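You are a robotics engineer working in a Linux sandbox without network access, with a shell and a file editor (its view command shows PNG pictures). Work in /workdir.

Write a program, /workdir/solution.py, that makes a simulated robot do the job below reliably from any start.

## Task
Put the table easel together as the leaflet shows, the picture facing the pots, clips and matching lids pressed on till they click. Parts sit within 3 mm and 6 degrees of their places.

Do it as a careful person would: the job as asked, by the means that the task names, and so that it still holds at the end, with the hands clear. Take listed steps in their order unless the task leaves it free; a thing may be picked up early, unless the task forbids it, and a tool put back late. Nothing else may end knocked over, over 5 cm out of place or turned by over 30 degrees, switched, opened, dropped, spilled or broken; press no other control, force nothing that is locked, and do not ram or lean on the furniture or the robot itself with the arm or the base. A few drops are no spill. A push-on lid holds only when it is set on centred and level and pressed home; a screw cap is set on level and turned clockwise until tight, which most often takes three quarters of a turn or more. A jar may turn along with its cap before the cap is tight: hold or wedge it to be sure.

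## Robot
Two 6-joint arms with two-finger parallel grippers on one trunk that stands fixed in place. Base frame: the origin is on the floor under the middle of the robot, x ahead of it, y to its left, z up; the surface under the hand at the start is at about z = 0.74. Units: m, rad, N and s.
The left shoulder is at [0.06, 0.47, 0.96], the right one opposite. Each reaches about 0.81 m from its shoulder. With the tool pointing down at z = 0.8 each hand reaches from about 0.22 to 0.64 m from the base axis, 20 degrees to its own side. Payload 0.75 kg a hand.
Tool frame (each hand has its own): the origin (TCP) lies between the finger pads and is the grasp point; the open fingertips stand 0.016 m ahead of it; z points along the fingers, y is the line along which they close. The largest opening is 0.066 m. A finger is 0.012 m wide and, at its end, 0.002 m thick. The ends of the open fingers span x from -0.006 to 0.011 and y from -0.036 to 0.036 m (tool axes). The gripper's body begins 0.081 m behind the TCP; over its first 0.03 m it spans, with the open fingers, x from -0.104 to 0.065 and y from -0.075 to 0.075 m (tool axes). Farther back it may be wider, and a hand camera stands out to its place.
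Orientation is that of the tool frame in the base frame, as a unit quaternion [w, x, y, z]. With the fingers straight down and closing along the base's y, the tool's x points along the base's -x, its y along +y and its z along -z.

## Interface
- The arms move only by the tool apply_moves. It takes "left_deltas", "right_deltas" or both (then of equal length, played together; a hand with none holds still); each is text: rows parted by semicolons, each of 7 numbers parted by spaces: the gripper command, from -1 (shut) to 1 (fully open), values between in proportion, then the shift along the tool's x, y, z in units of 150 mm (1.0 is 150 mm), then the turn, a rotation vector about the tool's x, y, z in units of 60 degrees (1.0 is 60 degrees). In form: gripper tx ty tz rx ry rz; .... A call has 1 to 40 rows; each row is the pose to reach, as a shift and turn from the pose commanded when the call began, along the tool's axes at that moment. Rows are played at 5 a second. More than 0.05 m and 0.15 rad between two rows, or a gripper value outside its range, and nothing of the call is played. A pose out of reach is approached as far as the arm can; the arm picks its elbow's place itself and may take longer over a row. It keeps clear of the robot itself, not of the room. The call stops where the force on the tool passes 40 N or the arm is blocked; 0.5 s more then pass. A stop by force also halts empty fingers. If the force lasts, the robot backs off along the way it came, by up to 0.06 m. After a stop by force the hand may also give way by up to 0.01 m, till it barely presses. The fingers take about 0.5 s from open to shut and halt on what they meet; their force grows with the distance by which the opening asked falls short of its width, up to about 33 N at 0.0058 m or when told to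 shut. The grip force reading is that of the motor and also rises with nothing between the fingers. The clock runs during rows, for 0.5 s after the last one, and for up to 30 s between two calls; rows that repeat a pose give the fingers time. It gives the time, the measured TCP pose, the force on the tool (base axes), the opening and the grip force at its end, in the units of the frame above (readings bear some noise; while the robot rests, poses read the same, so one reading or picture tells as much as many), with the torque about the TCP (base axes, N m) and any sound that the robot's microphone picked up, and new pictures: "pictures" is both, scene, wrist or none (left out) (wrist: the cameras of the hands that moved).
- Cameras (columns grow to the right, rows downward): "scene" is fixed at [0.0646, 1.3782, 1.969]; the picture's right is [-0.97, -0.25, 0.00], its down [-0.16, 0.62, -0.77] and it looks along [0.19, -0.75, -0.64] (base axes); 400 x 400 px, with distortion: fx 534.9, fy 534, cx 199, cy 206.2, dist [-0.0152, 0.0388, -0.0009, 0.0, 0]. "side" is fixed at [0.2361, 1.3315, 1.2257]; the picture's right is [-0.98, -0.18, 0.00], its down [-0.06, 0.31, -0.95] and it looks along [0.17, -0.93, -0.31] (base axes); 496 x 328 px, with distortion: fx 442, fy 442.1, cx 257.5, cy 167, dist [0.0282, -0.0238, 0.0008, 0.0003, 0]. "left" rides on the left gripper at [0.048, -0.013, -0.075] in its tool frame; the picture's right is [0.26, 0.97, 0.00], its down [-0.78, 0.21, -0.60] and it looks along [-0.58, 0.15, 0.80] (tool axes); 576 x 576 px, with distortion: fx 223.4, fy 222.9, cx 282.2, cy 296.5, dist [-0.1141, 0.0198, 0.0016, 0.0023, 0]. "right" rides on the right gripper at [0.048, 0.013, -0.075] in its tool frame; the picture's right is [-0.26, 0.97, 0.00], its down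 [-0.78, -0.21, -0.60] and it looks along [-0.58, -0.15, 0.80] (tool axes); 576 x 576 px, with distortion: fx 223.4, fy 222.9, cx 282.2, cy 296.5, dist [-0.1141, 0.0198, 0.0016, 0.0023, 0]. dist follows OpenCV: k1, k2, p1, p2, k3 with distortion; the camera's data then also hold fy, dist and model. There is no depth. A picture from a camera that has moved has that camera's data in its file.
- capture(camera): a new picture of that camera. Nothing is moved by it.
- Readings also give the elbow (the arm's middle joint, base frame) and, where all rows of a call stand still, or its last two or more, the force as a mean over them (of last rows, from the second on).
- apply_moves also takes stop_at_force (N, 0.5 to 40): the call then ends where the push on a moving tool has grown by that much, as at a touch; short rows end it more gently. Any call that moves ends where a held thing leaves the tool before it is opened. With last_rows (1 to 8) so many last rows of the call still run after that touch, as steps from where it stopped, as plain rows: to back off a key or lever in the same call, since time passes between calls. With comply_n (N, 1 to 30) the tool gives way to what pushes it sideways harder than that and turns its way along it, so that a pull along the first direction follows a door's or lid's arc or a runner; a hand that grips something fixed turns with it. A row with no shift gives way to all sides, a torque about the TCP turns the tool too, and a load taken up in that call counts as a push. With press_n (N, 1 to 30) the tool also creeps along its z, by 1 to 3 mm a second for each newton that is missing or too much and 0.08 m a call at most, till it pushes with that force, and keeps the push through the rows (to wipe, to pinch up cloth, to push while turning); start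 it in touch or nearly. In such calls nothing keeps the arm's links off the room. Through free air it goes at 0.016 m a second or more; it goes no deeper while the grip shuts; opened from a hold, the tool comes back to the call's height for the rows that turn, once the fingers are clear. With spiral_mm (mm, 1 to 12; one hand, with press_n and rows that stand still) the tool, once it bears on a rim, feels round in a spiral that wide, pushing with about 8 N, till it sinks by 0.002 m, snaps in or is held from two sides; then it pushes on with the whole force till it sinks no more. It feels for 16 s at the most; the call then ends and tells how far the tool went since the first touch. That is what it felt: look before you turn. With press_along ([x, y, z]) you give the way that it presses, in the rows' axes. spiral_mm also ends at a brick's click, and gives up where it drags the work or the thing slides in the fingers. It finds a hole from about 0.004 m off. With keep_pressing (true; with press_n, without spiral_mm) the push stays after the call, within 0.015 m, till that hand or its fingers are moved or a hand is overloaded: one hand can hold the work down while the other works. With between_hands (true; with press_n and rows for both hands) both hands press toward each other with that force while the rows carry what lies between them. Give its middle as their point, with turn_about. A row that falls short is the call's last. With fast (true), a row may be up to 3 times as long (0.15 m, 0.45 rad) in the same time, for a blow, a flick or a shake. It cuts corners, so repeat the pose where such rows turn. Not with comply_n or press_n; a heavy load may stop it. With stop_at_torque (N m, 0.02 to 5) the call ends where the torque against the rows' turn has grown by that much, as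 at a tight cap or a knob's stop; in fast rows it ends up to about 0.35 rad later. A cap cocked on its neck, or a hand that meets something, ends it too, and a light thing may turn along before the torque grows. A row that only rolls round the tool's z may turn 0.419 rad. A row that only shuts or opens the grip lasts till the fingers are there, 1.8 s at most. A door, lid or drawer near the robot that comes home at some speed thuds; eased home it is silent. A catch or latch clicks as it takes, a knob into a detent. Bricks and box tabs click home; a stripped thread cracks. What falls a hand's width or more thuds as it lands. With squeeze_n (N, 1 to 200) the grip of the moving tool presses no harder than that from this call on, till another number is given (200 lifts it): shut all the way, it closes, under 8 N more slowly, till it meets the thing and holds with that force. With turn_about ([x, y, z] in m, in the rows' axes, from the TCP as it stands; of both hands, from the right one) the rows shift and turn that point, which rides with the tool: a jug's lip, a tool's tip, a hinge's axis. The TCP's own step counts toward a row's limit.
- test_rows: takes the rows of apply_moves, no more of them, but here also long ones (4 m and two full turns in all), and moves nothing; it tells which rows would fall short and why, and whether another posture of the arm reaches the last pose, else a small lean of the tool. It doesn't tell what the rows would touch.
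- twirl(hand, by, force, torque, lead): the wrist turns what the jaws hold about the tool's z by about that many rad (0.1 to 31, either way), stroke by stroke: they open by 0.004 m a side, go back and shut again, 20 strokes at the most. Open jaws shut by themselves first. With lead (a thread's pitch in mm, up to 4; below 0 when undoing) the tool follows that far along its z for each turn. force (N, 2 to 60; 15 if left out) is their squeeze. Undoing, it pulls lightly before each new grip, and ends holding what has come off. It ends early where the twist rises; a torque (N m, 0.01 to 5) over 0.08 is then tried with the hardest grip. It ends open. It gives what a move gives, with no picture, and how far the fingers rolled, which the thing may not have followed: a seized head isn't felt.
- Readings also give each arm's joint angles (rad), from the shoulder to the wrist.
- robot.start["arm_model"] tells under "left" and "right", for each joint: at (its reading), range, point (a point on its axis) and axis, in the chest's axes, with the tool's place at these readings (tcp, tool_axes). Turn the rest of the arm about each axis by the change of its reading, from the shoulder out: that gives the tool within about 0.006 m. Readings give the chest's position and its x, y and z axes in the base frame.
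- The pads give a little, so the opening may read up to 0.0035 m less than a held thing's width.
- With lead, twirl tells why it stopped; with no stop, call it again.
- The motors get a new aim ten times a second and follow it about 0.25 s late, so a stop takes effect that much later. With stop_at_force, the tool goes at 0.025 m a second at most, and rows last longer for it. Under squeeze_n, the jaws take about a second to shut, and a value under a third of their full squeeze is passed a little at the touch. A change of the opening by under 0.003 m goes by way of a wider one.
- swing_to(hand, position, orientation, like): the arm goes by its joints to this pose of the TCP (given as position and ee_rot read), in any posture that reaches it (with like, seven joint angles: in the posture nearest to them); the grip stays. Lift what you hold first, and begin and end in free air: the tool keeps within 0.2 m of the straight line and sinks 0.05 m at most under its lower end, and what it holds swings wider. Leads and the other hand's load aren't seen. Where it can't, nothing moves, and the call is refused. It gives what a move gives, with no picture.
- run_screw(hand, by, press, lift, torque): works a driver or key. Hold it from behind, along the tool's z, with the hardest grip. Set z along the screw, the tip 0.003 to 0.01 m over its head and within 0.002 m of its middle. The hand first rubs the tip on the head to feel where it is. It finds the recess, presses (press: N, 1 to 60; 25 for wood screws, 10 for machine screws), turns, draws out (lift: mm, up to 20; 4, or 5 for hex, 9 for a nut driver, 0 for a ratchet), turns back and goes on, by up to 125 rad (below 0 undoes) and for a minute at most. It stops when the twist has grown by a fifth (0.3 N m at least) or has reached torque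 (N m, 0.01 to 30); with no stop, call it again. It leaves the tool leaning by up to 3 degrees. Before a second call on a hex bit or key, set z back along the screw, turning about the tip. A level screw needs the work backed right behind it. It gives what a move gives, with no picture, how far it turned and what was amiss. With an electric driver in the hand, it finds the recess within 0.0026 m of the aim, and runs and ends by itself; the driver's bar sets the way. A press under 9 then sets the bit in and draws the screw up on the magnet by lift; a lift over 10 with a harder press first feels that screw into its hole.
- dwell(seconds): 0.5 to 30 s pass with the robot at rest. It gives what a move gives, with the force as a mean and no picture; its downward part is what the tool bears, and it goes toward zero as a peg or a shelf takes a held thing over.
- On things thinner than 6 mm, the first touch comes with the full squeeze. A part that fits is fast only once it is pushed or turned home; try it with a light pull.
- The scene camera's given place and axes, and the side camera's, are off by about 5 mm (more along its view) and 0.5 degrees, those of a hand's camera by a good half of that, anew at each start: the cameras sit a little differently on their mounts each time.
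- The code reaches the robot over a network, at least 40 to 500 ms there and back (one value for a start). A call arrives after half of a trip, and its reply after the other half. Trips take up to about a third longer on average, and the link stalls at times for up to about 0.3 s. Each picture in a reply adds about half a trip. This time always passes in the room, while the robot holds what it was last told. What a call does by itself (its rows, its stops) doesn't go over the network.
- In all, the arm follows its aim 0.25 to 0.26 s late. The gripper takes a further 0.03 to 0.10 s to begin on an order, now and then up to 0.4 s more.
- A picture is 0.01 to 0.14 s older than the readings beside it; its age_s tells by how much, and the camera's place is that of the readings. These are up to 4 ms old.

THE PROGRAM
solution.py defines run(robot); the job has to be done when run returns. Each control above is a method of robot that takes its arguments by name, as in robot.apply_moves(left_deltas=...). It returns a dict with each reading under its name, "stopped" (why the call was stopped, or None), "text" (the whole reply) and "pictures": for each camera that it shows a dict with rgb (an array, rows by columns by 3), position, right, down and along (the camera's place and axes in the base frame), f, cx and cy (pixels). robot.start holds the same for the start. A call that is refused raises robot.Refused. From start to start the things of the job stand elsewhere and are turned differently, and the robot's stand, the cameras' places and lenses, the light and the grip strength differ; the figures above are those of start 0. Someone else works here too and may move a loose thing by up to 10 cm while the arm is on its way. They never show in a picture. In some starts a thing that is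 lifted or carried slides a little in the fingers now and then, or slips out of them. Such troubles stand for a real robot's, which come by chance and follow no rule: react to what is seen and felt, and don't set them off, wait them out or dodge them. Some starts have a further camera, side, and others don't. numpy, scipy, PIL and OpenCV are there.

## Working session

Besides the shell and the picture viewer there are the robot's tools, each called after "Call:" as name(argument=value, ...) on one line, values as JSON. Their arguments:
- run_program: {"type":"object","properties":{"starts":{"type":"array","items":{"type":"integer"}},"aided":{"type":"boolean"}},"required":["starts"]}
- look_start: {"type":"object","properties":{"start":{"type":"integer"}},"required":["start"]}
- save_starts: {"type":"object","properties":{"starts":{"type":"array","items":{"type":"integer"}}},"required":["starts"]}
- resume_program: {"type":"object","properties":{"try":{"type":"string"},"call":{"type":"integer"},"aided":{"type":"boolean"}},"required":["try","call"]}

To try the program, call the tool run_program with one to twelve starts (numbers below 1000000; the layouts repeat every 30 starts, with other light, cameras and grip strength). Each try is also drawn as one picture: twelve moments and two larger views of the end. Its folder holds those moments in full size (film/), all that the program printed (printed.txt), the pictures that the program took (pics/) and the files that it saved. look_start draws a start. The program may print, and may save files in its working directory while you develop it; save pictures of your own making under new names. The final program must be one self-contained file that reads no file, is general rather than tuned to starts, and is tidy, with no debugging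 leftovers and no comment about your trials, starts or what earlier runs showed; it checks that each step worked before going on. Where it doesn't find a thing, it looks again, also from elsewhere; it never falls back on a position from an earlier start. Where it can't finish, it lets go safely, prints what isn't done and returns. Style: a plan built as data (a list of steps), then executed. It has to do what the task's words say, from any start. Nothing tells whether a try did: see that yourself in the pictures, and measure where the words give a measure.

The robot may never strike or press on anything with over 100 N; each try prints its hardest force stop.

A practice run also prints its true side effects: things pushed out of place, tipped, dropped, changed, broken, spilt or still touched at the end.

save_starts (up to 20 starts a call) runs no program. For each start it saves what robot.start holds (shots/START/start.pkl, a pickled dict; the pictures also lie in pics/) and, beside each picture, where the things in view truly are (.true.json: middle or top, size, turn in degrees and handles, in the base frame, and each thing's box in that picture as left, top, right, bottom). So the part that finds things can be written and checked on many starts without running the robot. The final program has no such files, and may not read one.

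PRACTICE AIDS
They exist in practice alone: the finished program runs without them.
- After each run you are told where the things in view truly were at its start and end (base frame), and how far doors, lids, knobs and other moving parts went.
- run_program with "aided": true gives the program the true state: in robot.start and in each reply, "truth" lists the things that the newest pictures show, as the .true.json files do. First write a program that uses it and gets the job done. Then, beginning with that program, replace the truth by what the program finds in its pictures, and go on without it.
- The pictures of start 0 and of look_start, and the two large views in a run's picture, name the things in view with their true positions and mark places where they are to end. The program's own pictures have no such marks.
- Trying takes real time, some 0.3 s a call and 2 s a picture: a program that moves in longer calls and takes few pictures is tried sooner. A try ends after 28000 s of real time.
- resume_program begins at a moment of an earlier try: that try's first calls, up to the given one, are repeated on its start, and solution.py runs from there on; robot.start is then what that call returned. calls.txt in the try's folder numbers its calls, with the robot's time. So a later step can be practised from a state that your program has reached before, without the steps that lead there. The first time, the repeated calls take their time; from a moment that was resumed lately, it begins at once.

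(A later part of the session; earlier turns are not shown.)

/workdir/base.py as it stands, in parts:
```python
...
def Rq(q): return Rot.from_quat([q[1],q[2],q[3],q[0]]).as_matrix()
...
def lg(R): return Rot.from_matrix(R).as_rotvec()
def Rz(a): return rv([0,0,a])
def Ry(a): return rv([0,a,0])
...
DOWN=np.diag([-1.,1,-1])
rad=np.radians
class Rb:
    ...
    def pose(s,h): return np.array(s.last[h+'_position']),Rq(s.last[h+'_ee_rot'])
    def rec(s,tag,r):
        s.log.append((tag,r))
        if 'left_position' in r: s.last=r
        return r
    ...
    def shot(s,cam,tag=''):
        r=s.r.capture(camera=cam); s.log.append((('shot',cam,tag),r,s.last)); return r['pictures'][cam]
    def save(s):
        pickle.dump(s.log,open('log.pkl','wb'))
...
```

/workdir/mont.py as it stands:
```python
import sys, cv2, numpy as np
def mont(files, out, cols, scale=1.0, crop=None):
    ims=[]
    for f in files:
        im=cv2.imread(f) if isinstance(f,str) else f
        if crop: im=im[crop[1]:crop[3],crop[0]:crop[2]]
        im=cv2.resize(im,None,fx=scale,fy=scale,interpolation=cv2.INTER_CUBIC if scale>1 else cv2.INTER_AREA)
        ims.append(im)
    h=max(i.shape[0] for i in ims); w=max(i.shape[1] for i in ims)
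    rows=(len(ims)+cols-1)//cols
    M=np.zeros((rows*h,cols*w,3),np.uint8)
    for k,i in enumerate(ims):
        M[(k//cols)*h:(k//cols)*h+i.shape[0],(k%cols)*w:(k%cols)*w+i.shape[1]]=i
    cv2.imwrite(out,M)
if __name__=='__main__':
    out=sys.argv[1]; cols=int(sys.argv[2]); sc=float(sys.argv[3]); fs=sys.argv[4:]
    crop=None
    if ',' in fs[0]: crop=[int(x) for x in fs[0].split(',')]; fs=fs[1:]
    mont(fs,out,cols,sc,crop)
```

View /workdir/v/a.png

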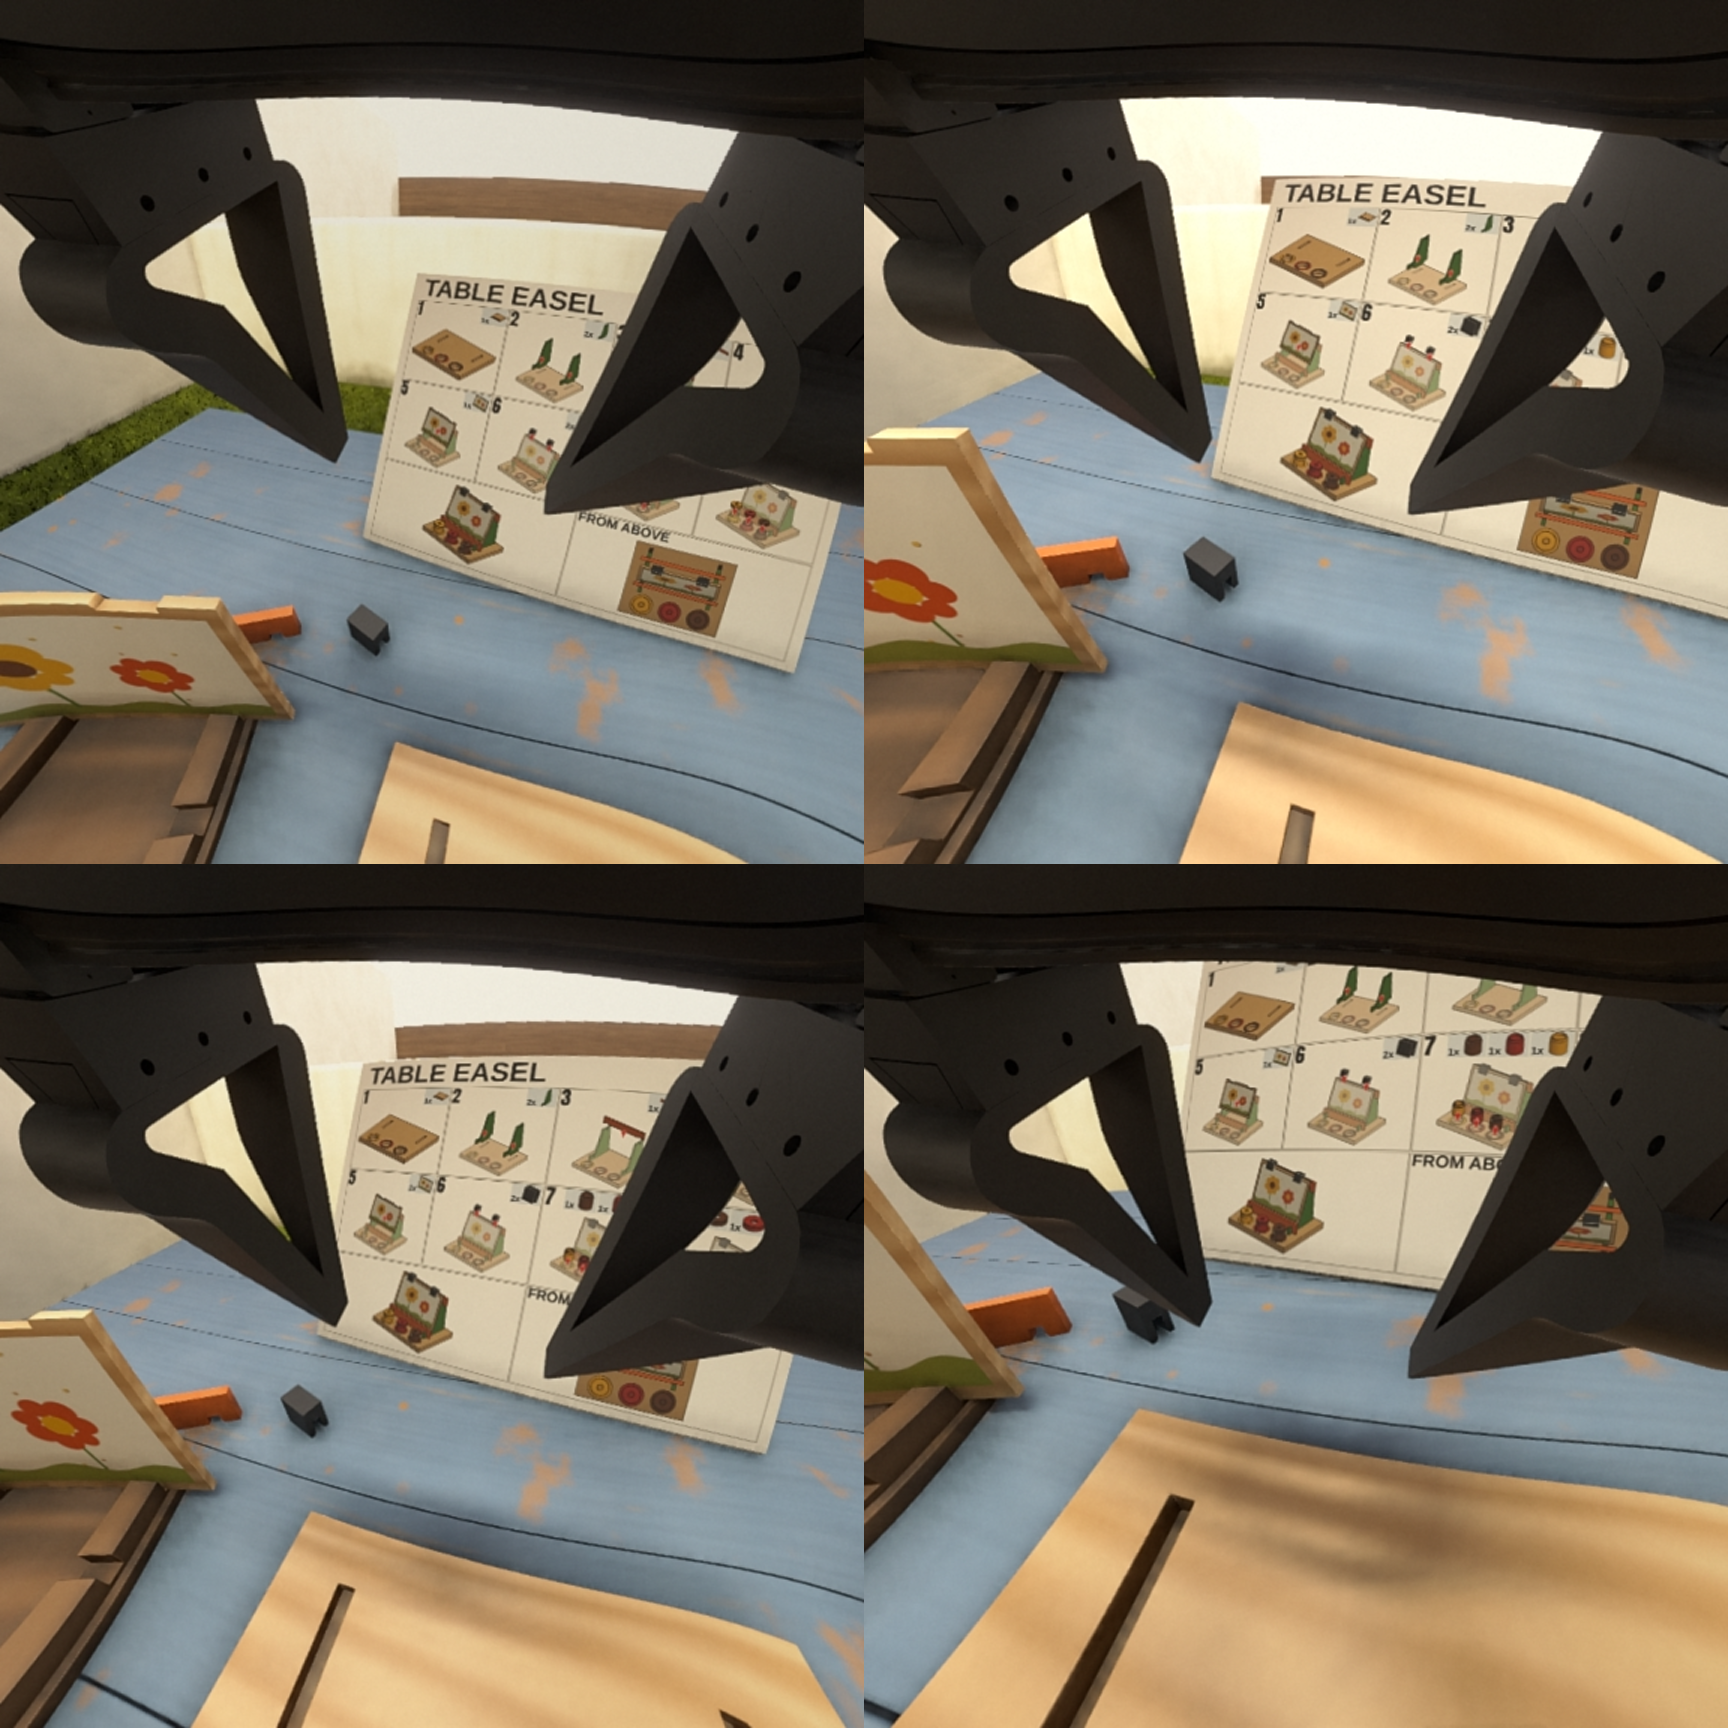

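```bash
cd /workdir; cat >> base.py <<'E'

SG={'left':-1,'right':1}
SH={'left':np.array([.06,.47,.96]),'right':np.array([.06,-.47,.96])}
L1=np.hypot(.3,.05955);A1=np.arctan2(.05955,.3);L2=.3;L3=.1998
def fk(h,q):
    s=SG[h]; A=Rz(s*q[0]); e=SH[h]+A@Ry(q[1]+A1)@[0,0,L1]; B=A@Ry(q[1]+q[2]); w=e+B@[0,0,L2]
    R=B@Rz(s*q[3])@Ry(q[4])@Rz(s*q[5]); return w+R@[0,0,L3],R
LO=np.array([-3.05,-1.81,.04,-3.05,-1.83,-3.05]);HI=np.array([3.05,1.22,3.1,3.05,2.19,3.05])
def ik(h,p,R,flip=False):
    s=SG[h]; w=np.array(p)-R[:,2]*L3-SH[h]; d=np.linalg.norm(w)
    if d>L1+L2-1e-4: return None
    az=np.arctan2(w[1],w[0]); th=np.arctan2(np.hypot(w[0],w[1]),w[2])
    a=np.arccos((L1**2+d*d-L2**2)/(2*L1*d)); b=np.arccos((L2**2+d*d-L1**2)/(2*L2*d))
    q1=th-a-A1; q2=th+b-q1
    M=(Rz(az)@Ry(q1+q2)).T@R
    q4=np.arccos(np.clip(M[2,2],-1,1)); q3=np.arctan2(M[1,2],M[0,2]); q5=np.arctan2(M[2,1],-M[2,0])
    if flip: q4=-q4; q3=(q3+2*np.pi)%(2*np.pi)-np.pi; q5=(q5+2*np.pi)%(2*np.pi)-np.pi
    return np.array([s*az,q1,q2,s*q3,q4,s*q5])
def reach(h,p,R): return np.linalg.norm(np.array(p)-R[:,2]*L3-SH[h])
def q6(q): return np.delete(np.array(q),2)
E
python3 - <<'E'
from base import *
L=pickle.load(open('runs/004_start0/log.pkl','rb'))
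for e in L:
    r=e[1]
    if 'left_position' in r:
        for h in('left','right'):
            q=q6(r[h+'_joint angles']); p,R=fk(h,q)
            print(h,np.round((p-r[h+'_position'])*1e3,1),np.round(np.degrees(lg(R@Rq(r[h+'_ee_rot']).T)),2),np.round(ik(h,p,R)-q,4),round(reach(h,p,R),3))
print(L[-4][1]['text'])
for s in range(0,30,3):
    r=pickle.load(open(f'shots/{s}/start.pkl','rb'))
    print(r['arm_model']['left']['point'][1],r['arm_model']['right']['point'][1],r['chest position'],[ (p['f'],p['cx'],p['cy'],p['dist'][:2].tolist(),p['rgb'].shape) for c,p in r['pictures'].items() if c in('left','right')])
    for h in('left','right'):
        P=r['pictures'][h]; R=Rq(r[h+'_ee_rot']); print('   ',np.round(R.T@(P['position']-r[h+'_position']),4),np.round(R.T@P['along'],3),np.round(R.T@P['right'],3))
E
```

```text
left [ 0.   0.2 -0.6] [0.05 0.2  0.  ] [-0. -0.  0.  0.  0. -0.] 0.473
right [-0.2 -0.3  0.2] [-0.04  0.06  0.07] [-0.  0. -0. -0.  0. -0.] 0.41
left [ 0.2 -0.2  0.5] [ 0.03 -0.01 -0.14] [ 0.  0. -0. -0. -0. -0.] 0.573
right [-0.6  0.3 -0.2] [0.07 0.18 0.12] [ 0. -0.  0.  0. -0.  0.] 0.409
left [-0.6  0.1 -0.6] [ 0.03  0.14 -0.15] [-0. -0.  0. -0. -0.  0.] 0.548
right [-0.   0.3 -0.1] [0.08 0.07 0.12] [ 0. -0.  0. -0. -0.  0.] 0.409
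left [-0.   0.   0.5] [-0.    0.03 -0.06] [ 0.  0. -0. -0. -0.  0.] 0.606
right [-0.2  0.4 -0.2] [0.08 0.12 0.18] [-0. -0.  0. -0.  0. -0.] 0.409
left [-0.3  0.1 -1. ] [ 0.02  0.14 -0.  ] [ 0.  0. -0. -0. -0.  0.] 0.574
right [ 0.1 -0.1  0.3] [-0.03 -0.05  0.06] [ 0.  0.  0.  0. -0.  0.] 0.409
left [-0.2  0.  -0.6] [ 0.14  0.19 -0.11] [-0.  0. -0. -0. -0.  0.] 0.605
right [ 0.1 -0.1  0.3] [-0.03 -0.05  0.06] [ 0.  0.  0.  0. -0.  0.] 0.409
left [-0.2 -0.2 -0.3] [ 0.01  0.09 -0.07] [ 0.  0. -0.  0. -0.  0.] 0.603
right [-0.4 -0.1 -0.2] [-0.04  0.07  0.06] [ 0.  0.  0.  0. -0.  0.] 0.409
taken
[0.06, 0.47, 0.0] [0.06, -0.47, 0.0] [0.0002, 0.0002, 0.9601] [(223.4, 282.2, 296.5, [-0.1141, 0.0198], (576, 576, 3)), (223.4, 282.2, 296.5, [-0.1141, 0.0198], (576, 576, 3))]
    [ 0.0477 -0.0134 -0.0749] [-0.575  0.155  0.803] [ 0.258  0.966 -0.001]
    [ 0.0486  0.0132 -0.075 ] [-0.577 -0.152  0.803] [-0.254  0.967  0.   ]
[0.06, 0.47, 0.0] [0.06, -0.47, 0.0] [-0.0, 0.0003, 0.9599] [(223.4, 282.2, 296.5, [-0.1141, 0.0198], (576, 576, 3)), (223.4, 282.2, 296.5, [-0.1141, 0.0198], (576, 576, 3))]
    [ 0.0482 -0.0122 -0.075 ] [-0.576  0.153  0.803] [0.257 0.966 0.001]
    [ 0.0481  0.0123 -0.0752] [-0.576 -0.152  0.803] [-0.255  0.967  0.   ]
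[0.06, 0.47, 0.0] [0.06, -0.47, 0.0] [0.0002, 0.0, 0.9599] [(223.4, 282.2, 296.5, [-0.1141, 0.0198], (576, 576, 3)), (223.4, 282.2, 296.5, [-0.1141, 0.0198], (576, 576, 3))]
    [ 0.0491 -0.0127 -0.0747] [-0.578  0.153  0.802] [0.255 0.967 0.   ]
    [ 0.0477  0.0131 -0.0748] [-0.577 -0.154  0.802] [-0.258  0.966 -0.   ]
[0.06, 0.47, 0.0] [0.06, -0.47, 0.0] [0.0001, 0.0001, 0.9601] [(223.4, 282.2, 296.5, [-0.1141, 0.0198], (576, 576, 3)), (223.4, 282.2, 296.5, [-0.1141, 0.0198], (576, 576, 3))]
    [ 0.0485 -0.0135 -0.0746] [-0.576  0.156  0.802] [ 0.259  0.966 -0.002]
    [ 0.0481  0.0132 -0.0754] [-0.576 -0.152  0.803] [-0.255  0.967 -0.   ]
[0.06, 0.47, 0.0] [0.06, -0.47, 0.0] [-0.0001, 0.0002, 0.9601] [(223.4, 282.2, 296.5, [-0.1141, 0.0198], (576, 576, 3)), (223.4, 282.2, 296.5, [-0.1141, 0.0198], (576, 576, 3))]
    [ 0.0485 -0.0135 -0.075 ] [-0.578  0.155  0.802] [ 0.256  0.967 -0.003]
    [ 0.0483  0.0132 -0.075 ] [-0.578 -0.153  0.802] [-0.257  0.967 -0.001]
[0.06, 0.47, 0.0] [0.06, -0.47, 0.0] [-0.0, -0.0, 0.9601] [(223.4, 282.2, 296.5, [-0.1141, 0.0198], (576, 576, 3)), (223.4, 282.2, 296.5, [-0.1141, 0.0198], (576, 576, 3))]
    [ 0.0475 -0.0131 -0.0749] [-0.577  0.153  0.803] [0.257 0.966 0.001]
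    [ 0.0485  0.0128 -0.0747] [-0.578 -0.153  0.802] [-0.255  0.967  0.001]
[0.06, 0.47, 0.0] [0.06, -0.47, 0.0] [-0.0001, 0.0, 0.9602] [(223.4, 282.2, 296.5, [-0.1141, 0.0198], (576, 576, 3)), (223.4, 282.2, 296.5, [-0.1141, 0.0198], (576, 576, 3))]
    [ 0.0489 -0.0121 -0.0749] [-0.577  0.154  0.802] [ 0.257  0.966 -0.   ]
    [ 0.048   0.0127 -0.0752] [-0.576 -0.153  0.803] [-0.255  0.967  0.001]
[0.06, 0.47, 0.0] [0.06, -0.47, 0.0] [0.0002, 0.0001, 0.9601] [(223.4, 282.2, 296.5, [-0.1141, 0.0198], (576, 576, 3)), (223.4, 282.2, 296.5, [-0.1141, 0.0198], (576, 576, 3))]
    [ 0.048  -0.0122 -0.0748] [-0.577  0.155  0.802] [ 0.257  0.966 -0.002]
    [ 0.048   0.0124 -0.0749] [-0.577 -0.152  0.802] [-0.256  0.967 -0.001]
[0.06, 0.47, 0.0] [0.06, -0.47, 0.0] [0.0001, 0.0001, 0.9602] [(223.4, 282.2, 296.5, [-0.1141, 0.0198], (576, 576, 3)), (223.4, 282.2, 296.5, [-0.1141, 0.0198], (576, 576, 3))]
    [ 0.0479 -0.0137 -0.0749] [-0.576  0.152  0.803] [0.255 0.967 0.001]
    [ 0.0481  0.0131 -0.0749] [-0.575 -0.154  0.804] [-0.255  0.967  0.002]
[0.06, 0.47, 0.0] [0.06, -0.47, 0.0] [-0.0001, -0.0, 0.9601] [(223.4, 282.2, 296.5, [-0.1141, 0.0198], (576, 576, 3)), (223.4, 282.2, 296.5, [-0.1141, 0.0198], (576, 576, 3))]
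    [ 0.0481 -0.0125 -0.0747] [-0.577  0.153  0.802] [0.257 0.967 0.   ]
    [ 0.048   0.0121 -0.075 ] [-0.577 -0.154  0.802] [-0.257  0.966  0.001]
```

```bash
cd /workdir; cat >> base.py <<'E'

def grid(a,b,n): 
    return np.array(np.meshgrid(*[np.linspace(a[i],b[i],n[i]) for i in range(3)])).reshape(3,-1).T
GP=np.r_[grid((-.008,-.038,0),(.012,.038,.016),(2,7,2)),grid((-.015,-.06,-.08),(.02,.06,-.03),(2,9,4)),grid((-.104,-.075,-.14),(.065,.075,-.081),(10,9,3)),grid((-.04,-.04,-.25),(.04,.04,-.15),(3,3,3))]
def clearance(p,R,boxes):
    P=GP@R.T+p; c=P[:,2].min()-.74
    for t in boxes:
        Q=np.abs((P-t['centre'])@Rz(rad(t['yaw'])))-np.array(t['size'])/2
        c=min(c,np.linalg.norm(np.maximum(Q,0),axis=1).min())
    return c
CAMP={'left':np.array([.048,-.013,-.075]),'right':np.array([.048,.013,-.075])}
def view_pose(h,target,az,el,dist,boxes,margin=.025):
    z=-np.array([np.cos(el)*np.cos(az),np.cos(el)*np.sin(az),np.sin(el)]); eye=np.array(target)-z*dist
    best=None
    for roll in np.arange(-180,180,15):
        y=np.cross(z,[0,0,1.]) if abs(z[2])<.999 else np.array([0,1.,0]); y/=np.linalg.norm(y)
        R=np.c_[np.cross(y,z),y,z]@Rz(rad(roll))@Ry(rad(10))
        p=eye-R@CAMP[h]; q=ik(h,p,R)
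        if q is None or reach(h,p,R)>.575 or (q<LO+.1).any() or (q>HI-.1).any() or q[4]<.25 or abs(q[3])>1.7: continue
        if clearance(p,R,boxes)<margin: continue
        if best is None or abs(q[5])<abs(best[5]): best=q
    return best
def jpath(h,q0,q1,boxes,margin=.02):
    return all(clearance(*fk(h,q0+(q1-q0)*t),boxes)>margin for t in np.linspace(.05,.95,15))
def lifted(h,q,z):
    p,R=fk(h,q)
    for back in np.arange(0,.3,.02):
        u=(SH[h]-p)*[1,1,0]; u/=np.linalg.norm(u)
        pp=p+u*back; pp[2]=max(z,p[2])
        if reach(h,pp,R)<.57: return ik(h,pp,R)
def jgo(b,h,qs,hold=1,**kw):
    q0=ik(h,*b.cmd[h]); poses=[]
    for q1 in qs:
        ts=np.linspace(0,1,200); last=fk(h,q0); prev=last
        for t in ts[1:]:
            c=fk(h,q0+(q1-q0)*t)
            if np.linalg.norm(c[0]-last[0])>.035 or np.linalg.norm(lg(c[1]@last[1].T))>.13: poses.append(prev); last=prev
            prev=c
        poses.append(c); q0=q1
    poses+=[poses[-1]]*hold
    while poses:
        ch,poses=poses[:40],poses[40:]; p0,R0=b.cmd[h]
        rows=[[b.grip[h],*(R0.T@(p-p0)/.15),*(lg(R0.T@R)/(np.pi/3))] for p,R in ch]
        r=b.r.apply_moves(**{h+'_deltas':';'.join(' '.join('%.5f'%x for x in row) for row in rows)},**kw)
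        b.rec(('go',h,*ch[-1]),r); b.cmd[h]=ch[-1]
        if r['stopped']: print('STOP',r['stopped']); b.cmd[h]=b.pose(h); break
    pm,Rm=b.pose(h);p,R=ch[-1]
    print(h,'t',r['clock'],'err mm',np.round((pm-p)*1e3,1),'deg',np.round(np.degrees(lg(Rm@R.T)),1),'F',r[h+'_ft_force'],'dq',np.round(q6(r[h+'_joint angles'])-qs[-1],3))
def travel(b,h,q,boxes):
    q0=ik(h,*b.cmd[h])
    if jpath(h,q0,q,boxes): return jgo(b,h,[q])
    a,c=lifted(h,q0,1.03),lifted(h,q,1.03)
    if a is None or c is None or not(jpath(h,q0,a,boxes,.012) and jpath(h,a,c,boxes) and jpath(h,c,q,boxes,.012)): return 'no'
    jgo(b,h,[a,c,q])
E
cat > solution.py <<'E'
import sys,os
sys.path.insert(0,'/workdir')
from base import *
def run(robot):
    b=Rb(robot)
    T=robot.start['truth']
    boxes=T+[dict(centre=[.778,.045,.873],size=[.42,.193,.265],yaw=-99)]
    get=lambda n:[t for t in T if t['name']==n]
    park={'left':ik('left',[.3,.62,1.08],DOWN),'right':ik('right',[.3,-.62,1.08],DOWN)}
    def views(h,tag,target,vs):
        for az,el,d in vs:
            q=view_pose(h,target,rad(az),rad(el),d,boxes)
            if q is None or travel(b,h,q,boxes)=='no': print('skip',tag,az,el,d); continue
            b.shot(h,tag)
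    travel(b,'left',park['left'],boxes)
    s=get('green easel side')[1]['centre']
    views('right','side',s,[(-90,20,.17),(-90,35,.15),(-120,25,.16),(-150,30,.18),(180,35,.2),(-100,60,.19),(180,85,.21),(150,45,.2),(110,50,.2)])
    views('right','sidefoot',np.array(s)+[-.045,0,-.05],[(-100,30,.14),(-130,40,.14)])
    views('right','pot',get('brown paint pot')[0]['centre'],[(-150,35,.14),(180,60,.14),(-150,85,.15)])
    views('right','lid',get('brown pot lid')[0]['centre'],[(-90,40,.15),(180,60,.14),(-150,85,.13)])
    c=np.array(get('easel base')[0]['centre'])
    views('right','base',c,[(-130,70,.25),(-130,50,.25),(180,60,.22),(-150,50,.17)])
    views('right','base',c+[.04,-.09,0],[(-130,75,.15),(180,55,.15)])
    views('right','base',c+[-.07,-.04,0],[(-130,75,.15),(180,55,.15)])
    travel(b,'right',park['right'],boxes)
    views('left','base',c,[(130,80,.25),(130,60,.25),(180,60,.22),(150,50,.17)])
    views('left','base',c+[.04,.09,0],[(130,88,.14),(180,65,.14)])
    views('left','leaflet',[.74,.1,.9],[(170,25,.17),(160,30,.2)])
    views('left','leaflet',[.74,.0,.9],[(160,25,.17),(150,30,.2)])
    views('left','leaflet',[.70,-.03,.8],[(150,30,.17),(150,30,.22)])
    s=get('picture board')[0]['centre']
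    views('left','pic',s,[(195,25,.2),(195,40,.18),(160,40,.2),(230,40,.2),(195,70,.22),(110,50,.25)])
    views('left','pic',np.array(s)+[0,0,.07],[(195,25,.14),(195,60,.14)])
    s=get('orange cross rail')[0]['centre']
    views('left','rail',s,[(0,60,.17),(185,50,.17),(150,50,.17),(185,80,.17),(100,40,.2)])
    s=get('black picture clip')[1]['centre']
    views('left','clip',s,[(190,40,.14),(150,45,.14),(100,45,.14),(185,80,.14)])
    b.save()
E
```

```text
(no output)
```

Call:
run_program(starts=[0], aided=true)

```text
start 0: the program ran to its end; ended at 209 s after 86 calls; force stops 0; side effects: none; picture: runs/005_start0/film.png
truly, at the start (base frame, m): easel base middle [0.438, 0.041, 0.75], turned -92.0 degrees; green easel side middle [0.505, -0.204, 0.833], turned -89.0 degrees; green easel side middle [0.507, -0.274, 0.833], turned -89.0 degrees; orange cross rail middle [0.29, 0.259, 0.757], turned -85.0 degrees; orange cross rail middle [0.551, 0.375, 0.757], turned 119.0 degrees; picture board middle [0.511, 0.344, 0.828], turned -73.0 degrees; yellow paint pot middle [0.671, -0.292, 0.762], turned 22.0 degrees; red paint pot middle [0.412, -0.136, 0.762], turned 108.0 degrees; brown paint pot middle [0.389, -0.249, 0.762], turned -18.0 degrees; black picture clip middle [0.614, 0.217, 0.755], turned -111.0 degrees; black picture clip middle [0.372, 0.461, 0.755], turned -168.0 degrees; yellow pot lid middle [0.221, 0.157, 0.746], turned -146.0 degrees; red pot lid middle [0.267, 0.013, 0.746], turned 0.0 degrees; brown pot lid middle [0.28, -0.119, 0.746], turned -168.0 degrees; slotted rest middle [0.461, 0.329, 0.753], turned -73.0 degrees; slotted block middle [0.517, -0.239, 0.755], turned -89.0 degrees
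truly, at the end (base frame, m): easel base middle [0.438, 0.041, 0.75], turned -92.0 degrees; green easel side middle [0.505, -0.204, 0.833], turned -89.0 degrees; green easel side middle [0.507, -0.274, 0.833], turned -89.0 degrees; orange cross rail middle [0.29, 0.259, 0.757], turned -85.0 degrees; orange cross rail middle [0.551, 0.375, 0.757], turned 119.0 degrees; picture board middle [0.511, 0.344, 0.828], turned -73.0 degrees; yellow paint pot middle [0.671, -0.292, 0.762], turned 22.0 degrees; red paint pot middle [0.412, -0.136, 0.762], turned 108.0 degrees; brown paint pot middle [0.389, -0.249, 0.762], turned -18.0 degrees; black picture clip middle [0.614, 0.217, 0.755], turned -111.0 degrees; black picture clip middle [0.372, 0.461, 0.755], turned -168.0 degrees; yellow pot lid middle [0.221, 0.157, 0.746], turned -146.0 degrees; red pot lid middle [0.267, 0.013, 0.746], turned 0.0 degrees; brown pot lid middle [0.28, -0.119, 0.746], turned -168.0 degrees; slotted rest middle [0.461, 0.329, 0.753], turned -73.0 degrees
skip leaflet 170 25 0.17
left t 114.3 err mm [  0.2  -0.7 -22. ] deg [1.2 1.4 0.5] F [12.3, -11.9, -6.8] dq [ 0.003  0.039 -0.012  0.009  0.011 -0.005]
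skip leaflet 160 25 0.17
left t 117.2 err mm [0.3 2.4 1. ] deg [ 0.  -0.   0.5] F [-12.6, 10.8, 6.1] dq [-0.    -0.005  0.005  0.003  0.007 -0.   ]
skip leaflet 150 30 0.17
left t 123.6 err mm [-0.4  3.3  0.2] deg [0.7 0.1 0.1] F [-16.8, 17.9, 3.1] dq [-0.001 -0.006  0.01  -0.001  0.006 -0.007]
left t 127.7 err mm [ 2.5 -0.2 -5.5] deg [0.5 0.3 0.2] F [8.0, -8.7, -7.4] dq [-0.006  0.021 -0.012 -0.001 -0.001 -0.003]
left t 130.2 err mm [-1.4  2.8 -8.7] deg [1.4 0.5 0.1] F [-2.6, 1.5, -8.9] dq [ 0.001  0.024  0.005 -0.01   0.008  0.009]
left t 133.0 err mm [ 0.7 -1.2 -3.1] deg [ 0.2  0.6 -0.1] F [11.1, -7.2, -3.1] dq [ 0.003  0.014 -0.007  0.017  0.003 -0.016]
left t 138.3 err mm [ 1.7 -2.4  7.8] deg [-0.5 -0.5  0.2] F [2.5, -2.9, 4.7] dq [ 0.001 -0.008 -0.016 -0.001  0.01  -0.008]
left t 141.4 err mm [  0.2  -0.5 -10.1] deg [0.5 1.5 0.3] F [18.0, -7.9, 1.7] dq [-0.     0.027 -0.008  0.003  0.008  0.002]
left t 146.7 err mm [1.7 1.9 6.1] deg [-0.4 -0.4  0.2] F [3.7, 2.0, 6.5] dq [-0.006 -0.004 -0.01   0.005  0.01   0.002]
left t 155.4 err mm [ 1.5 -2.6  8.5] deg [-0.6 -0.8  0.2] F [2.1, -3.3, 5.2] dq [ 0.001 -0.015 -0.011  0.009  0.005 -0.01 ]
left t 161.0 err mm [ 0.2 -2.5  9.1] deg [-0.5 -0.4 -0.2] F [2.6, -3.2, 6.5] dq [ 0.002 -0.012 -0.014  0.008  0.013 -0.01 ]
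left t 166.5 err mm [ 3.8 -2.8  6.1] deg [-0.4 -0.9  0.2] F [4.7, -1.9, 4.3] dq [ 0.002 -0.01  -0.013 -0.001  0.006  0.006]
left t 173.8 err mm [  5.3 -17.   46.6] deg [-1.  -2.9 -0.3] F [-0.6, -4.2, 6.1] dq [ 0.008 -0.114 -0.051  0.044  0.108 -0.128]
left t 176.5 err mm [  6.8 -14.5  41.3] deg [ 0.3 -2.6 -0.2] F [-0.1, -11.5, -6.9] dq [ 0.011 -0.14  -0.069  0.235  0.054 -0.321]
left t 180.8 err mm [  3.5 -13.1  46.3] deg [-0.5 -2.5 -0.5] F [-9.7, 10.6, -2.1] dq [ 0.033 -0.077 -0.076 -0.017  0.123  0.011]
left t 187.8 err mm [-14.1 -46.1  38.8] deg [  4.6 -20.7 -40.8] F [11.7, -0.4, -8.2] dq [ 0.301 -0.207 -0.195 -0.431  0.047  0.034]
skip clip 190 40 0.14
left t 197.2 err mm [  56.9 -165.   113.9] deg [  4.4 -21.2 -40.6] F [2.1, 1.0, 6.5] dq [ 0.505 -0.186 -0.239 -0.178  0.145  0.025]
left t 200.4 err mm [  36.7 -185.   118.5] deg [  4.7 -20.3 -39.7] F [-15.5, 2.4, -1.6] dq [ 0.56  -0.205 -0.228 -0.106  0.113 -0.027]
left t 207.8 err mm [  43.4 -170.3  114.7] deg [  4.8 -20.8 -40.4] F [2.7, -1.7, 7.1] dq [ 0.52  -0.213 -0.156 -0.127  0.033 -0.109]
```

```bash
cd /workdir; head -50 runs/005_start0/printed.txt | cut -c1-170; python3 - <<'E'
from base import *
from mont import mont
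L=pickle.load(open('runs/005_start0/log.pkl','rb'))
S=[e for e in L if e[0][0]=='shot']
print([(i,e[0][2]) for i,e in enumerate(S)])
seen=set()
for e in L:
    if e[0][0]=='go':
        for l in e[1]['text'].split('\n'):
            if not l.startswith(('left_','right_','chest','clock')) and 'allow a turn' not in l: print(e[1]['clock'],l)
ims=[e[1]['pictures'][e[0][1]]['rgb'][::-1,::-1,::-1].copy() for e in S]
for i,im in enumerate(ims): cv2.putText(im,str(i),(5,30),0,1,(255,255,255),2)
for k in range(0,len(ims),9): mont(ims[k:k+9],f'v/m{k//9}.png',3)
E
```

```text
left t 3.6 err mm [ 2.8  3.2 -4.9] deg [-1.   0.2 -0. ] F [11.3, 7.6, 5.1] dq [-0.013  0.021 -0.003  0.012 -0.005 -0.013]
right t 8.9 err mm [0.7 2.5 3.7] deg [ 0.9  0.1 -0.1] F [-10.8, 1.3, 5.2] dq [ 0.004  0.001 -0.003  0.015  0.009  0.002]
right t 11.4 err mm [ -3.2   1.2 -14.2] deg [ 1.6  1.9 -0. ] F [18.0, -1.9, -8.2] dq [-0.002  0.045 -0.007  0.018  0.016 -0.01 ]
right t 14.2 err mm [ -4.2   5.7 -10.2] deg [1.6 1.6 0.4] F [11.0, -1.3, -10.8] dq [ 0.007  0.036 -0.004  0.01   0.021 -0.002]
skip side -150 30 0.18
skip side 180 35 0.2
right t 19.5 err mm [-0.5 -0.3  4.7] deg [ 0.8 -0.2  0.1] F [3.0, -0.5, 6.2] dq [-0.005 -0.007  0.002  0.013  0.006 -0.008]
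right t 24.3 err mm [-1.9 -1.1  3.3] deg [ 0.5  0.7 -0.1] F [-15.4, -6.9, -1.9] dq [-0.006 -0.004 -0.005  0.011  0.015 -0.003]
skip side 150 45 0.2
skip side 110 50 0.2
skip sidefoot -100 30 0.14
skip sidefoot -130 40 0.14
skip pot -150 35 0.14
skip pot 180 60 0.14
right t 32.1 err mm [2.4 3.1 8.5] deg [ 1.  -0.5 -0.2] F [2.8, 1.0, 5.5] dq [-0.002 -0.017 -0.008  0.011  0.007 -0.007]
right t 37.0 err mm [1.5 4.4 7.9] deg [ 0.9 -0.7  0.6] F [0.0, 1.7, 4.4] dq [ 0.003 -0.015 -0.008 -0.008  0.009  0.005]
right t 43.5 err mm [ 3.6  3.6 12.6] deg [ 0.9 -0.7 -0.4] F [0.8, 3.1, 4.7] dq [-0.003 -0.02  -0.013 -0.002  0.018 -0.003]
right t 49.5 err mm [ 1.   5.6 12.8] deg [ 0.6 -0.7  0.1] F [1.6, 3.0, 5.0] dq [ 0.006 -0.02  -0.017 -0.004  0.02   0.006]
right t 52.9 err mm [-2.3  1.  10.2] deg [-0.1 -0.3  0.4] F [-16.4, -18.1, -3.1] dq [ 0.005 -0.008 -0.02  -0.004  0.027  0.003]
right t 56.5 err mm [ 0.6  0.1 -9.5] deg [-1.1  0.8 -0.1] F [10.7, 15.2, -2.9] dq [ 0.     0.026 -0.017  0.003  0.019  0.   ]
right t 61.7 err mm [1.  0.3 9.3] deg [ 0.5 -0.2 -0.3] F [-6.8, -23.5, 0.2] dq [-0.002 -0.011 -0.007  0.003  0.01  -0.007]
right t 66.1 err mm [ -1.9  -0.5 -12.6] deg [-1.8  0.3  0.2] F [8.2, 21.5, -5.9] dq [ 0.003  0.032 -0.022  0.003  0.021 -0.014]
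right t 70.7 err mm [-0.5  3.   9.2] deg [ 0.2 -0.1  0.3] F [-20.1, -15.8, 0.3] dq [ 0.003 -0.005 -0.022  0.003  0.023 -0.002]
right t 74.3 err mm [1.  1.  5.4] deg [ 0.2  0.4 -0.2] F [6.7, 9.9, 0.1] dq [-0.003  0.001 -0.023  0.013  0.02  -0.016]
right t 77.3 err mm [ -2.1  -0.7 -11.7] deg [-1.4  0.4 -0.1] F [11.1, 16.4, -5.6] dq [ 0.005  0.028 -0.015 -0.008  0.012  0.006]
right t 80.2 err mm [ 2.2  4.1 12.9] deg [ 0.7 -0.3  0.1] F [0.6, -0.3, 4.0] dq [-0.002 -0.01  -0.026  0.004  0.017 -0.017]
right t 87.9 err mm [ 2.6 -2.2 -1.3] deg [ 1.6  0.6 -0. ] F [11.3, -7.5, 3.6] dq [-0.013  0.027 -0.019  0.017  0.018 -0.012]
left t 93.3 err mm [0.8 1.  1.4] deg [ 0.4 -0.4  0.1] F [-20.5, 19.2, -5.1] dq [ 0.002 -0.004 -0.    -0.009  0.003  0.002]
left t 96.6 err mm [  1.2   1.  -13.4] deg [1.2 1.1 0.6] F [15.0, -13.9, -1.5] dq [-0.001  0.032 -0.011 -0.004  0.008  0.009]
left t 99.7 err mm [0.5 1.5 2.3] deg [ 0.1 -0.3  0.1] F [-9.9, 23.2, -0.8] dq [ 0.    -0.007  0.005 -0.003  0.001 -0.001]
left t 102.7 err mm [ -0.7   2.9 -15.6] deg [1.6 0.5 0. ] F [7.2, -16.7, -6.7] dq [ 0.001  0.035 -0.007 -0.007  0.006  0.001]
left t 106.0 err mm [ 0.8 -0.3  2.8] deg [ 0.2 -0.4  0.2] F [-21.0, 20.6, 1.7] dq [ 0.003 -0.003 -0.004 -0.009  0.003  0.007]
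left t 109.7 err mm [ -0.5   3.9 -16.5] deg [1.6 1.2 0.1] F [16.6, -17.2, -5.3] dq [-0.003  0.037 -0.016 -0.002  0.011 -0.007]
skip leaflet 170 25 0.17
left t 114.3 err mm [  0.2  -0.7 -22. ] deg [1.2 1.4 0.5] F [12.3, -11.9, -6.8] dq [ 0.003  0.039 -0.012  0.009  0.011 -0.005]
skip leaflet 160 25 0.17
left t 117.2 err mm [0.3 2.4 1. ] deg [ 0.  -0.   0.5] F [-12.6, 10.8, 6.1] dq [-0.    -0.005  0.005  0.003  0.007 -0.   ]
skip leaflet 150 30 0.17
left t 123.6 err mm [-0.4  3.3  0.2] deg [0.7 0.1 0.1] F [-16.8, 17.9, 3.1] dq [-0.001 -0.006  0.01  -0.001  0.006 -0.007]
left t 127.7 err mm [ 2.5 -0.2 -5.5] deg [0.5 0.3 0.2] F [8.0, -8.7, -7.4] dq [-0.006  0.021 -0.012 -0.001 -0.001 -0.003]
left t 130.2 err mm [-1.4  2.8 -8.7] deg [1.4 0.5 0.1] F [-2.6, 1.5, -8.9] dq [ 0.001  0.024  0.005 -0.01   0.008  0.009]
left t 133.0 err mm [ 0.7 -1.2 -3.1] deg [ 0.2  0.6 -0.1] F [11.1, -7.2, -3.1] dq [ 0.003  0.014 -0.007  0.017  0.003 -0.016]
left t 138.3 err mm [ 1.7 -2.4  7.8] deg [-0.5 -0.5  0.2] F [2.5, -2.9, 4.7] dq [ 0.001 -0.008 -0.016 -0.001  0.01  -0.008]
left t 141.4 err mm [  0.2  -0.5 -10.1] deg [0.5 1.5 0.3] F [18.0, -7.9, 1.7] dq [-0.     0.027 -0.008  0.003  0.008  0.002]
left t 146.7 err mm [1.7 1.9 6.1] deg [-0.4 -0.4  0.2] F [3.7, 2.0, 6.5] dq [-0.006 -0.004 -0.01   0.005  0.01   0.002]
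left t 155.4 err mm [ 1.5 -2.6  8.5] deg [-0.6 -0.8  0.2] F [2.1, -3.3, 5.2] dq [ 0.001 -0.015 -0.011  0.009  0.005 -0.01 ]
left t 161.0 err mm [ 0.2 -2.5  9.1] deg [-0.5 -0.4 -0.2] F [2.6, -3.2, 6.5] dq [ 0.002 -0.012 -0.014  0.008  0.013 -0.01 ]
left t 166.5 err mm [ 3.8 -2.8  6.1] deg [-0.4 -0.9  0.2] F [4.7, -1.9, 4.3] dq [ 0.002 -0.01  -0.013 -0.001  0.006  0.006]
left t 173.8 err mm [  5.3 -17.   46.6] deg [-1.  -2.9 -0.3] F [-0.6, -4.2, 6.1] dq [ 0.008 -0.114 -0.051  0.044  0.108 -0.128]
left t 176.5 err mm [  6.8 -14.5  41.3] deg [ 0.3 -2.6 -0.2] F [-0.1, -11.5, -6.9] dq [ 0.011 -0.14  -0.069  0.235  0.054 -0.321]
[(0, 'side'), (1, 'side'), (2, 'side'), (3, 'side'), (4, 'side'), (5, 'pot'), (6, 'lid'), (7, 'lid'), (8, 'lid'), (9, 'base'), (10, 'base'), (11, 'base'), (12, 'base'), (13, 'base'), (14, 'base'), (15, 'base'), (16, 'base'), (17, 'base'), (18, 'base'), (19, 'base'), (20, 'base'), (21, 'base'), (22, 'base'), (23, 'leaflet'), (24, 'leaflet'), (25, 'leaflet'), (26, 'pic'), (27, 'pic'), (28, 'pic'), (29, 'pic'), (30, 'pic'), (31, 'pic'), (32, 'pic'), (33, 'pic'), (34, 'rail'), (35, 'rail'), (36, 'rail'), (37, 'rail'), (38, 'rail'), (39, 'clip'), (40, 'clip'), (41, 'clip')]
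43.5 right hand out of reach, approached as far as the arm can: row 24 (row 24: the arm would meet the robot's body; short by 0.006 m and 0.0 rad)
173.8 left hand out of reach, approached as far as the arm can: row 28 (row 28: the arm would meet the robot's body; short by 0.024 m and 0.017 rad)
187.8 left hand out of reach, approached as far as the arm can: row 26 (row 26: the arm would meet the robot's body; short by 0.002 m and 0.052 rad)
```

View /workdir/v/m0.png

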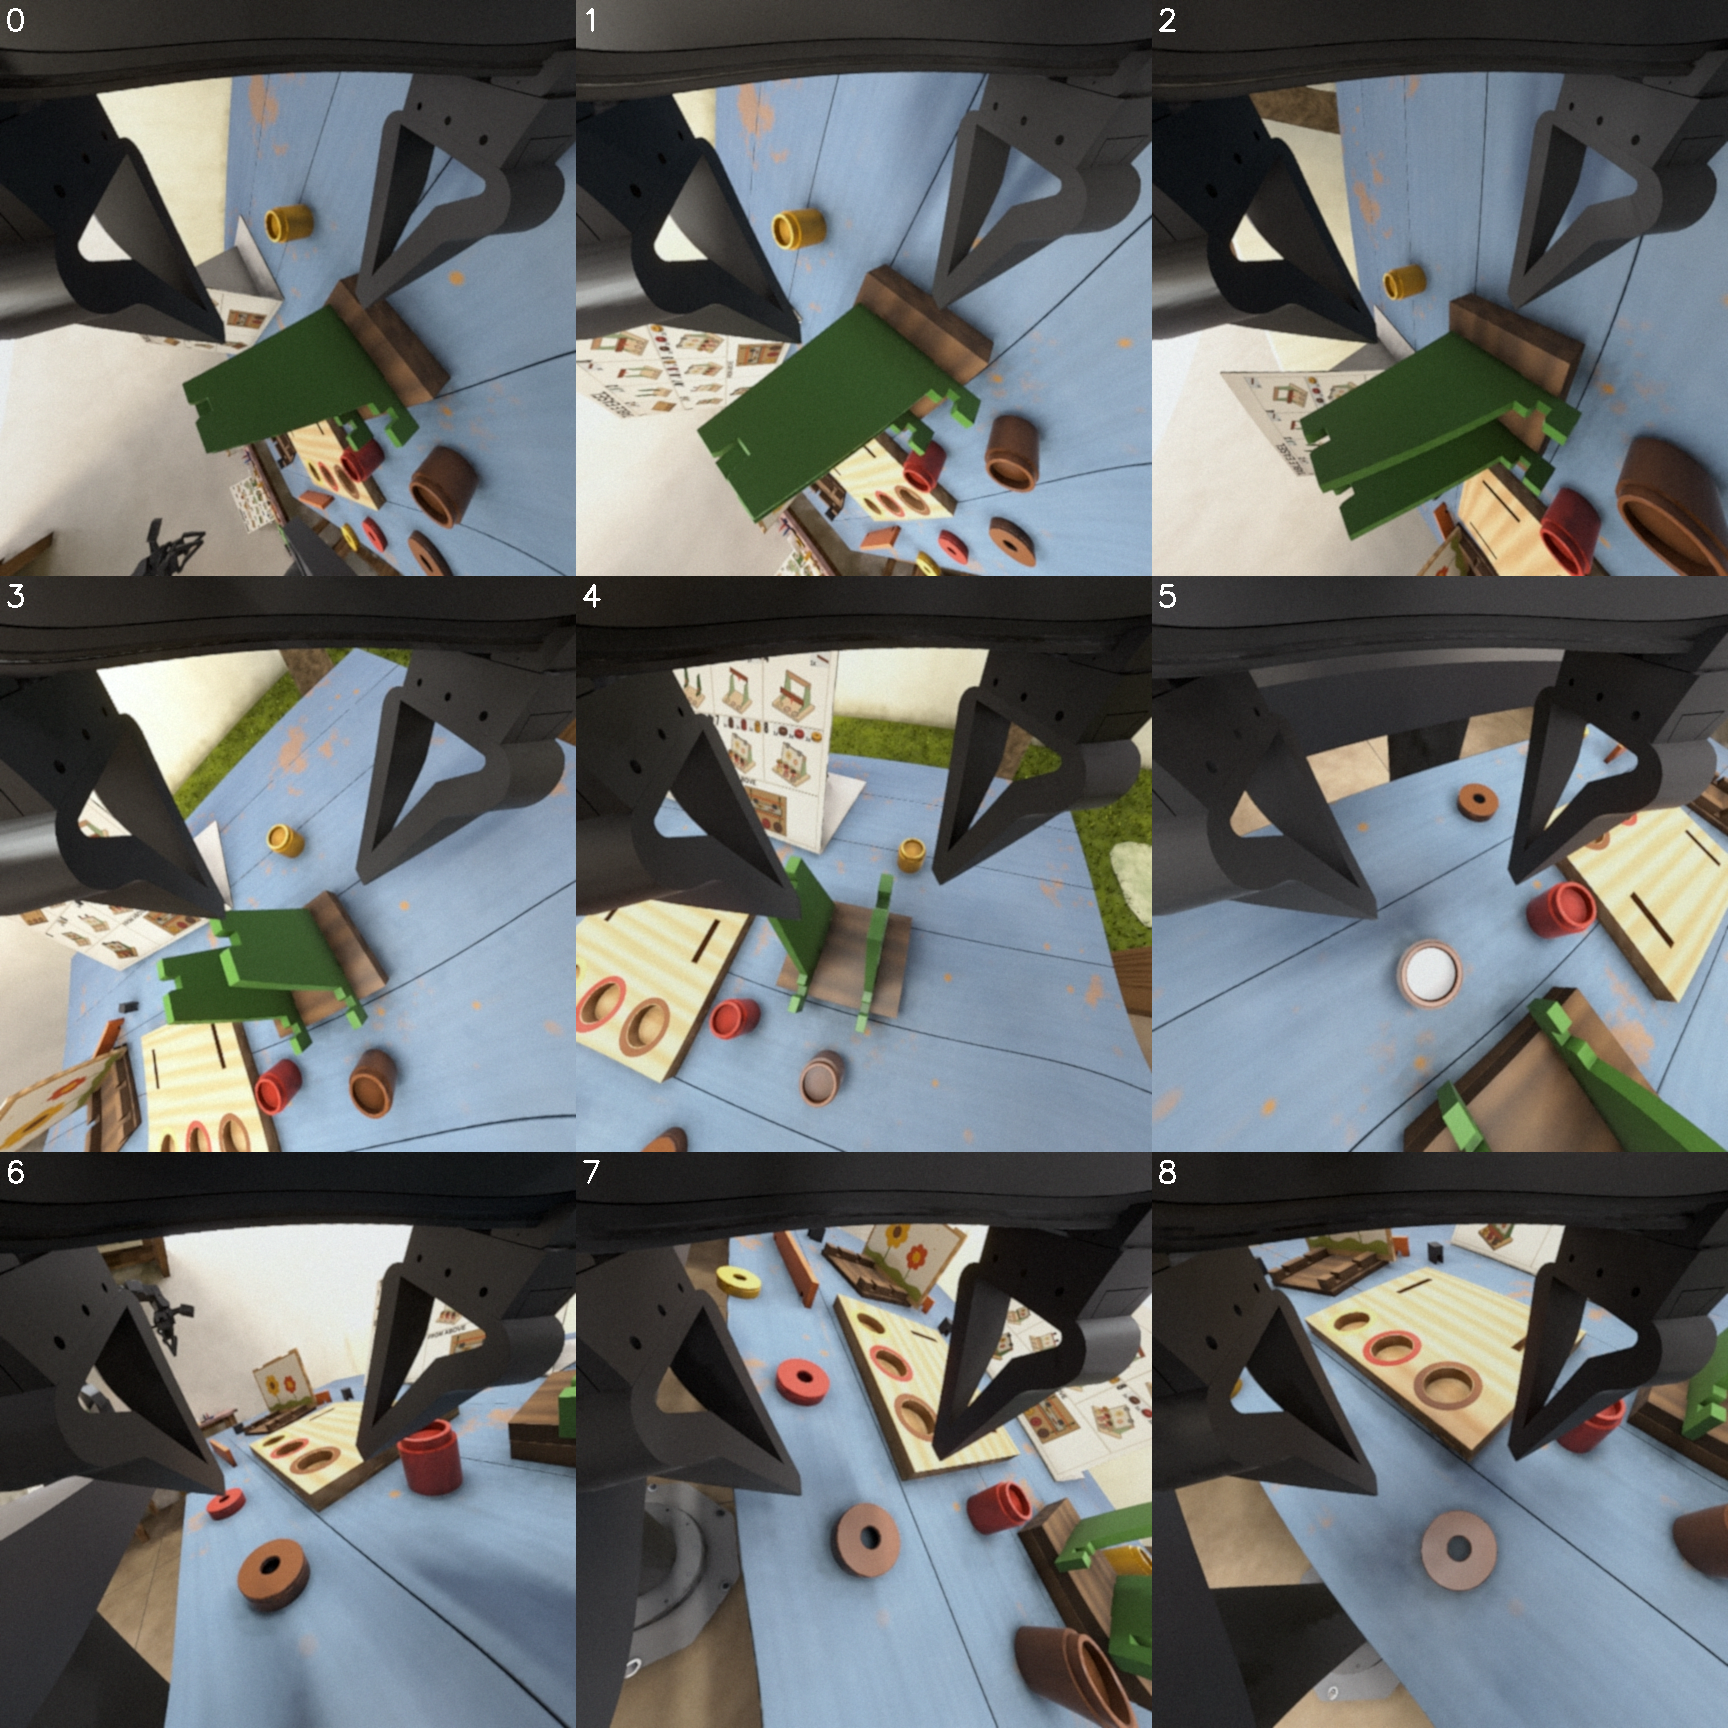

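```bash
cd /workdir; python3 - <<'E'
from base import *
from mont import mont
L=pickle.load(open('runs/005_start0/log.pkl','rb'))
S=[e for e in L if e[0][0]=='shot']
ims=[e[1]['pictures'][e[0][1]]['rgb'][::-1,::-1,::-1].copy() for e in S]
for i,im in enumerate(ims): cv2.putText(im,str(i),(5,30),0,1,(255,255,255),2)
mont([ims[i] for i in (9,15,17,21,23,25,26,32,35)],'v/m0.png',3)
E
```

```text
(no output)
```

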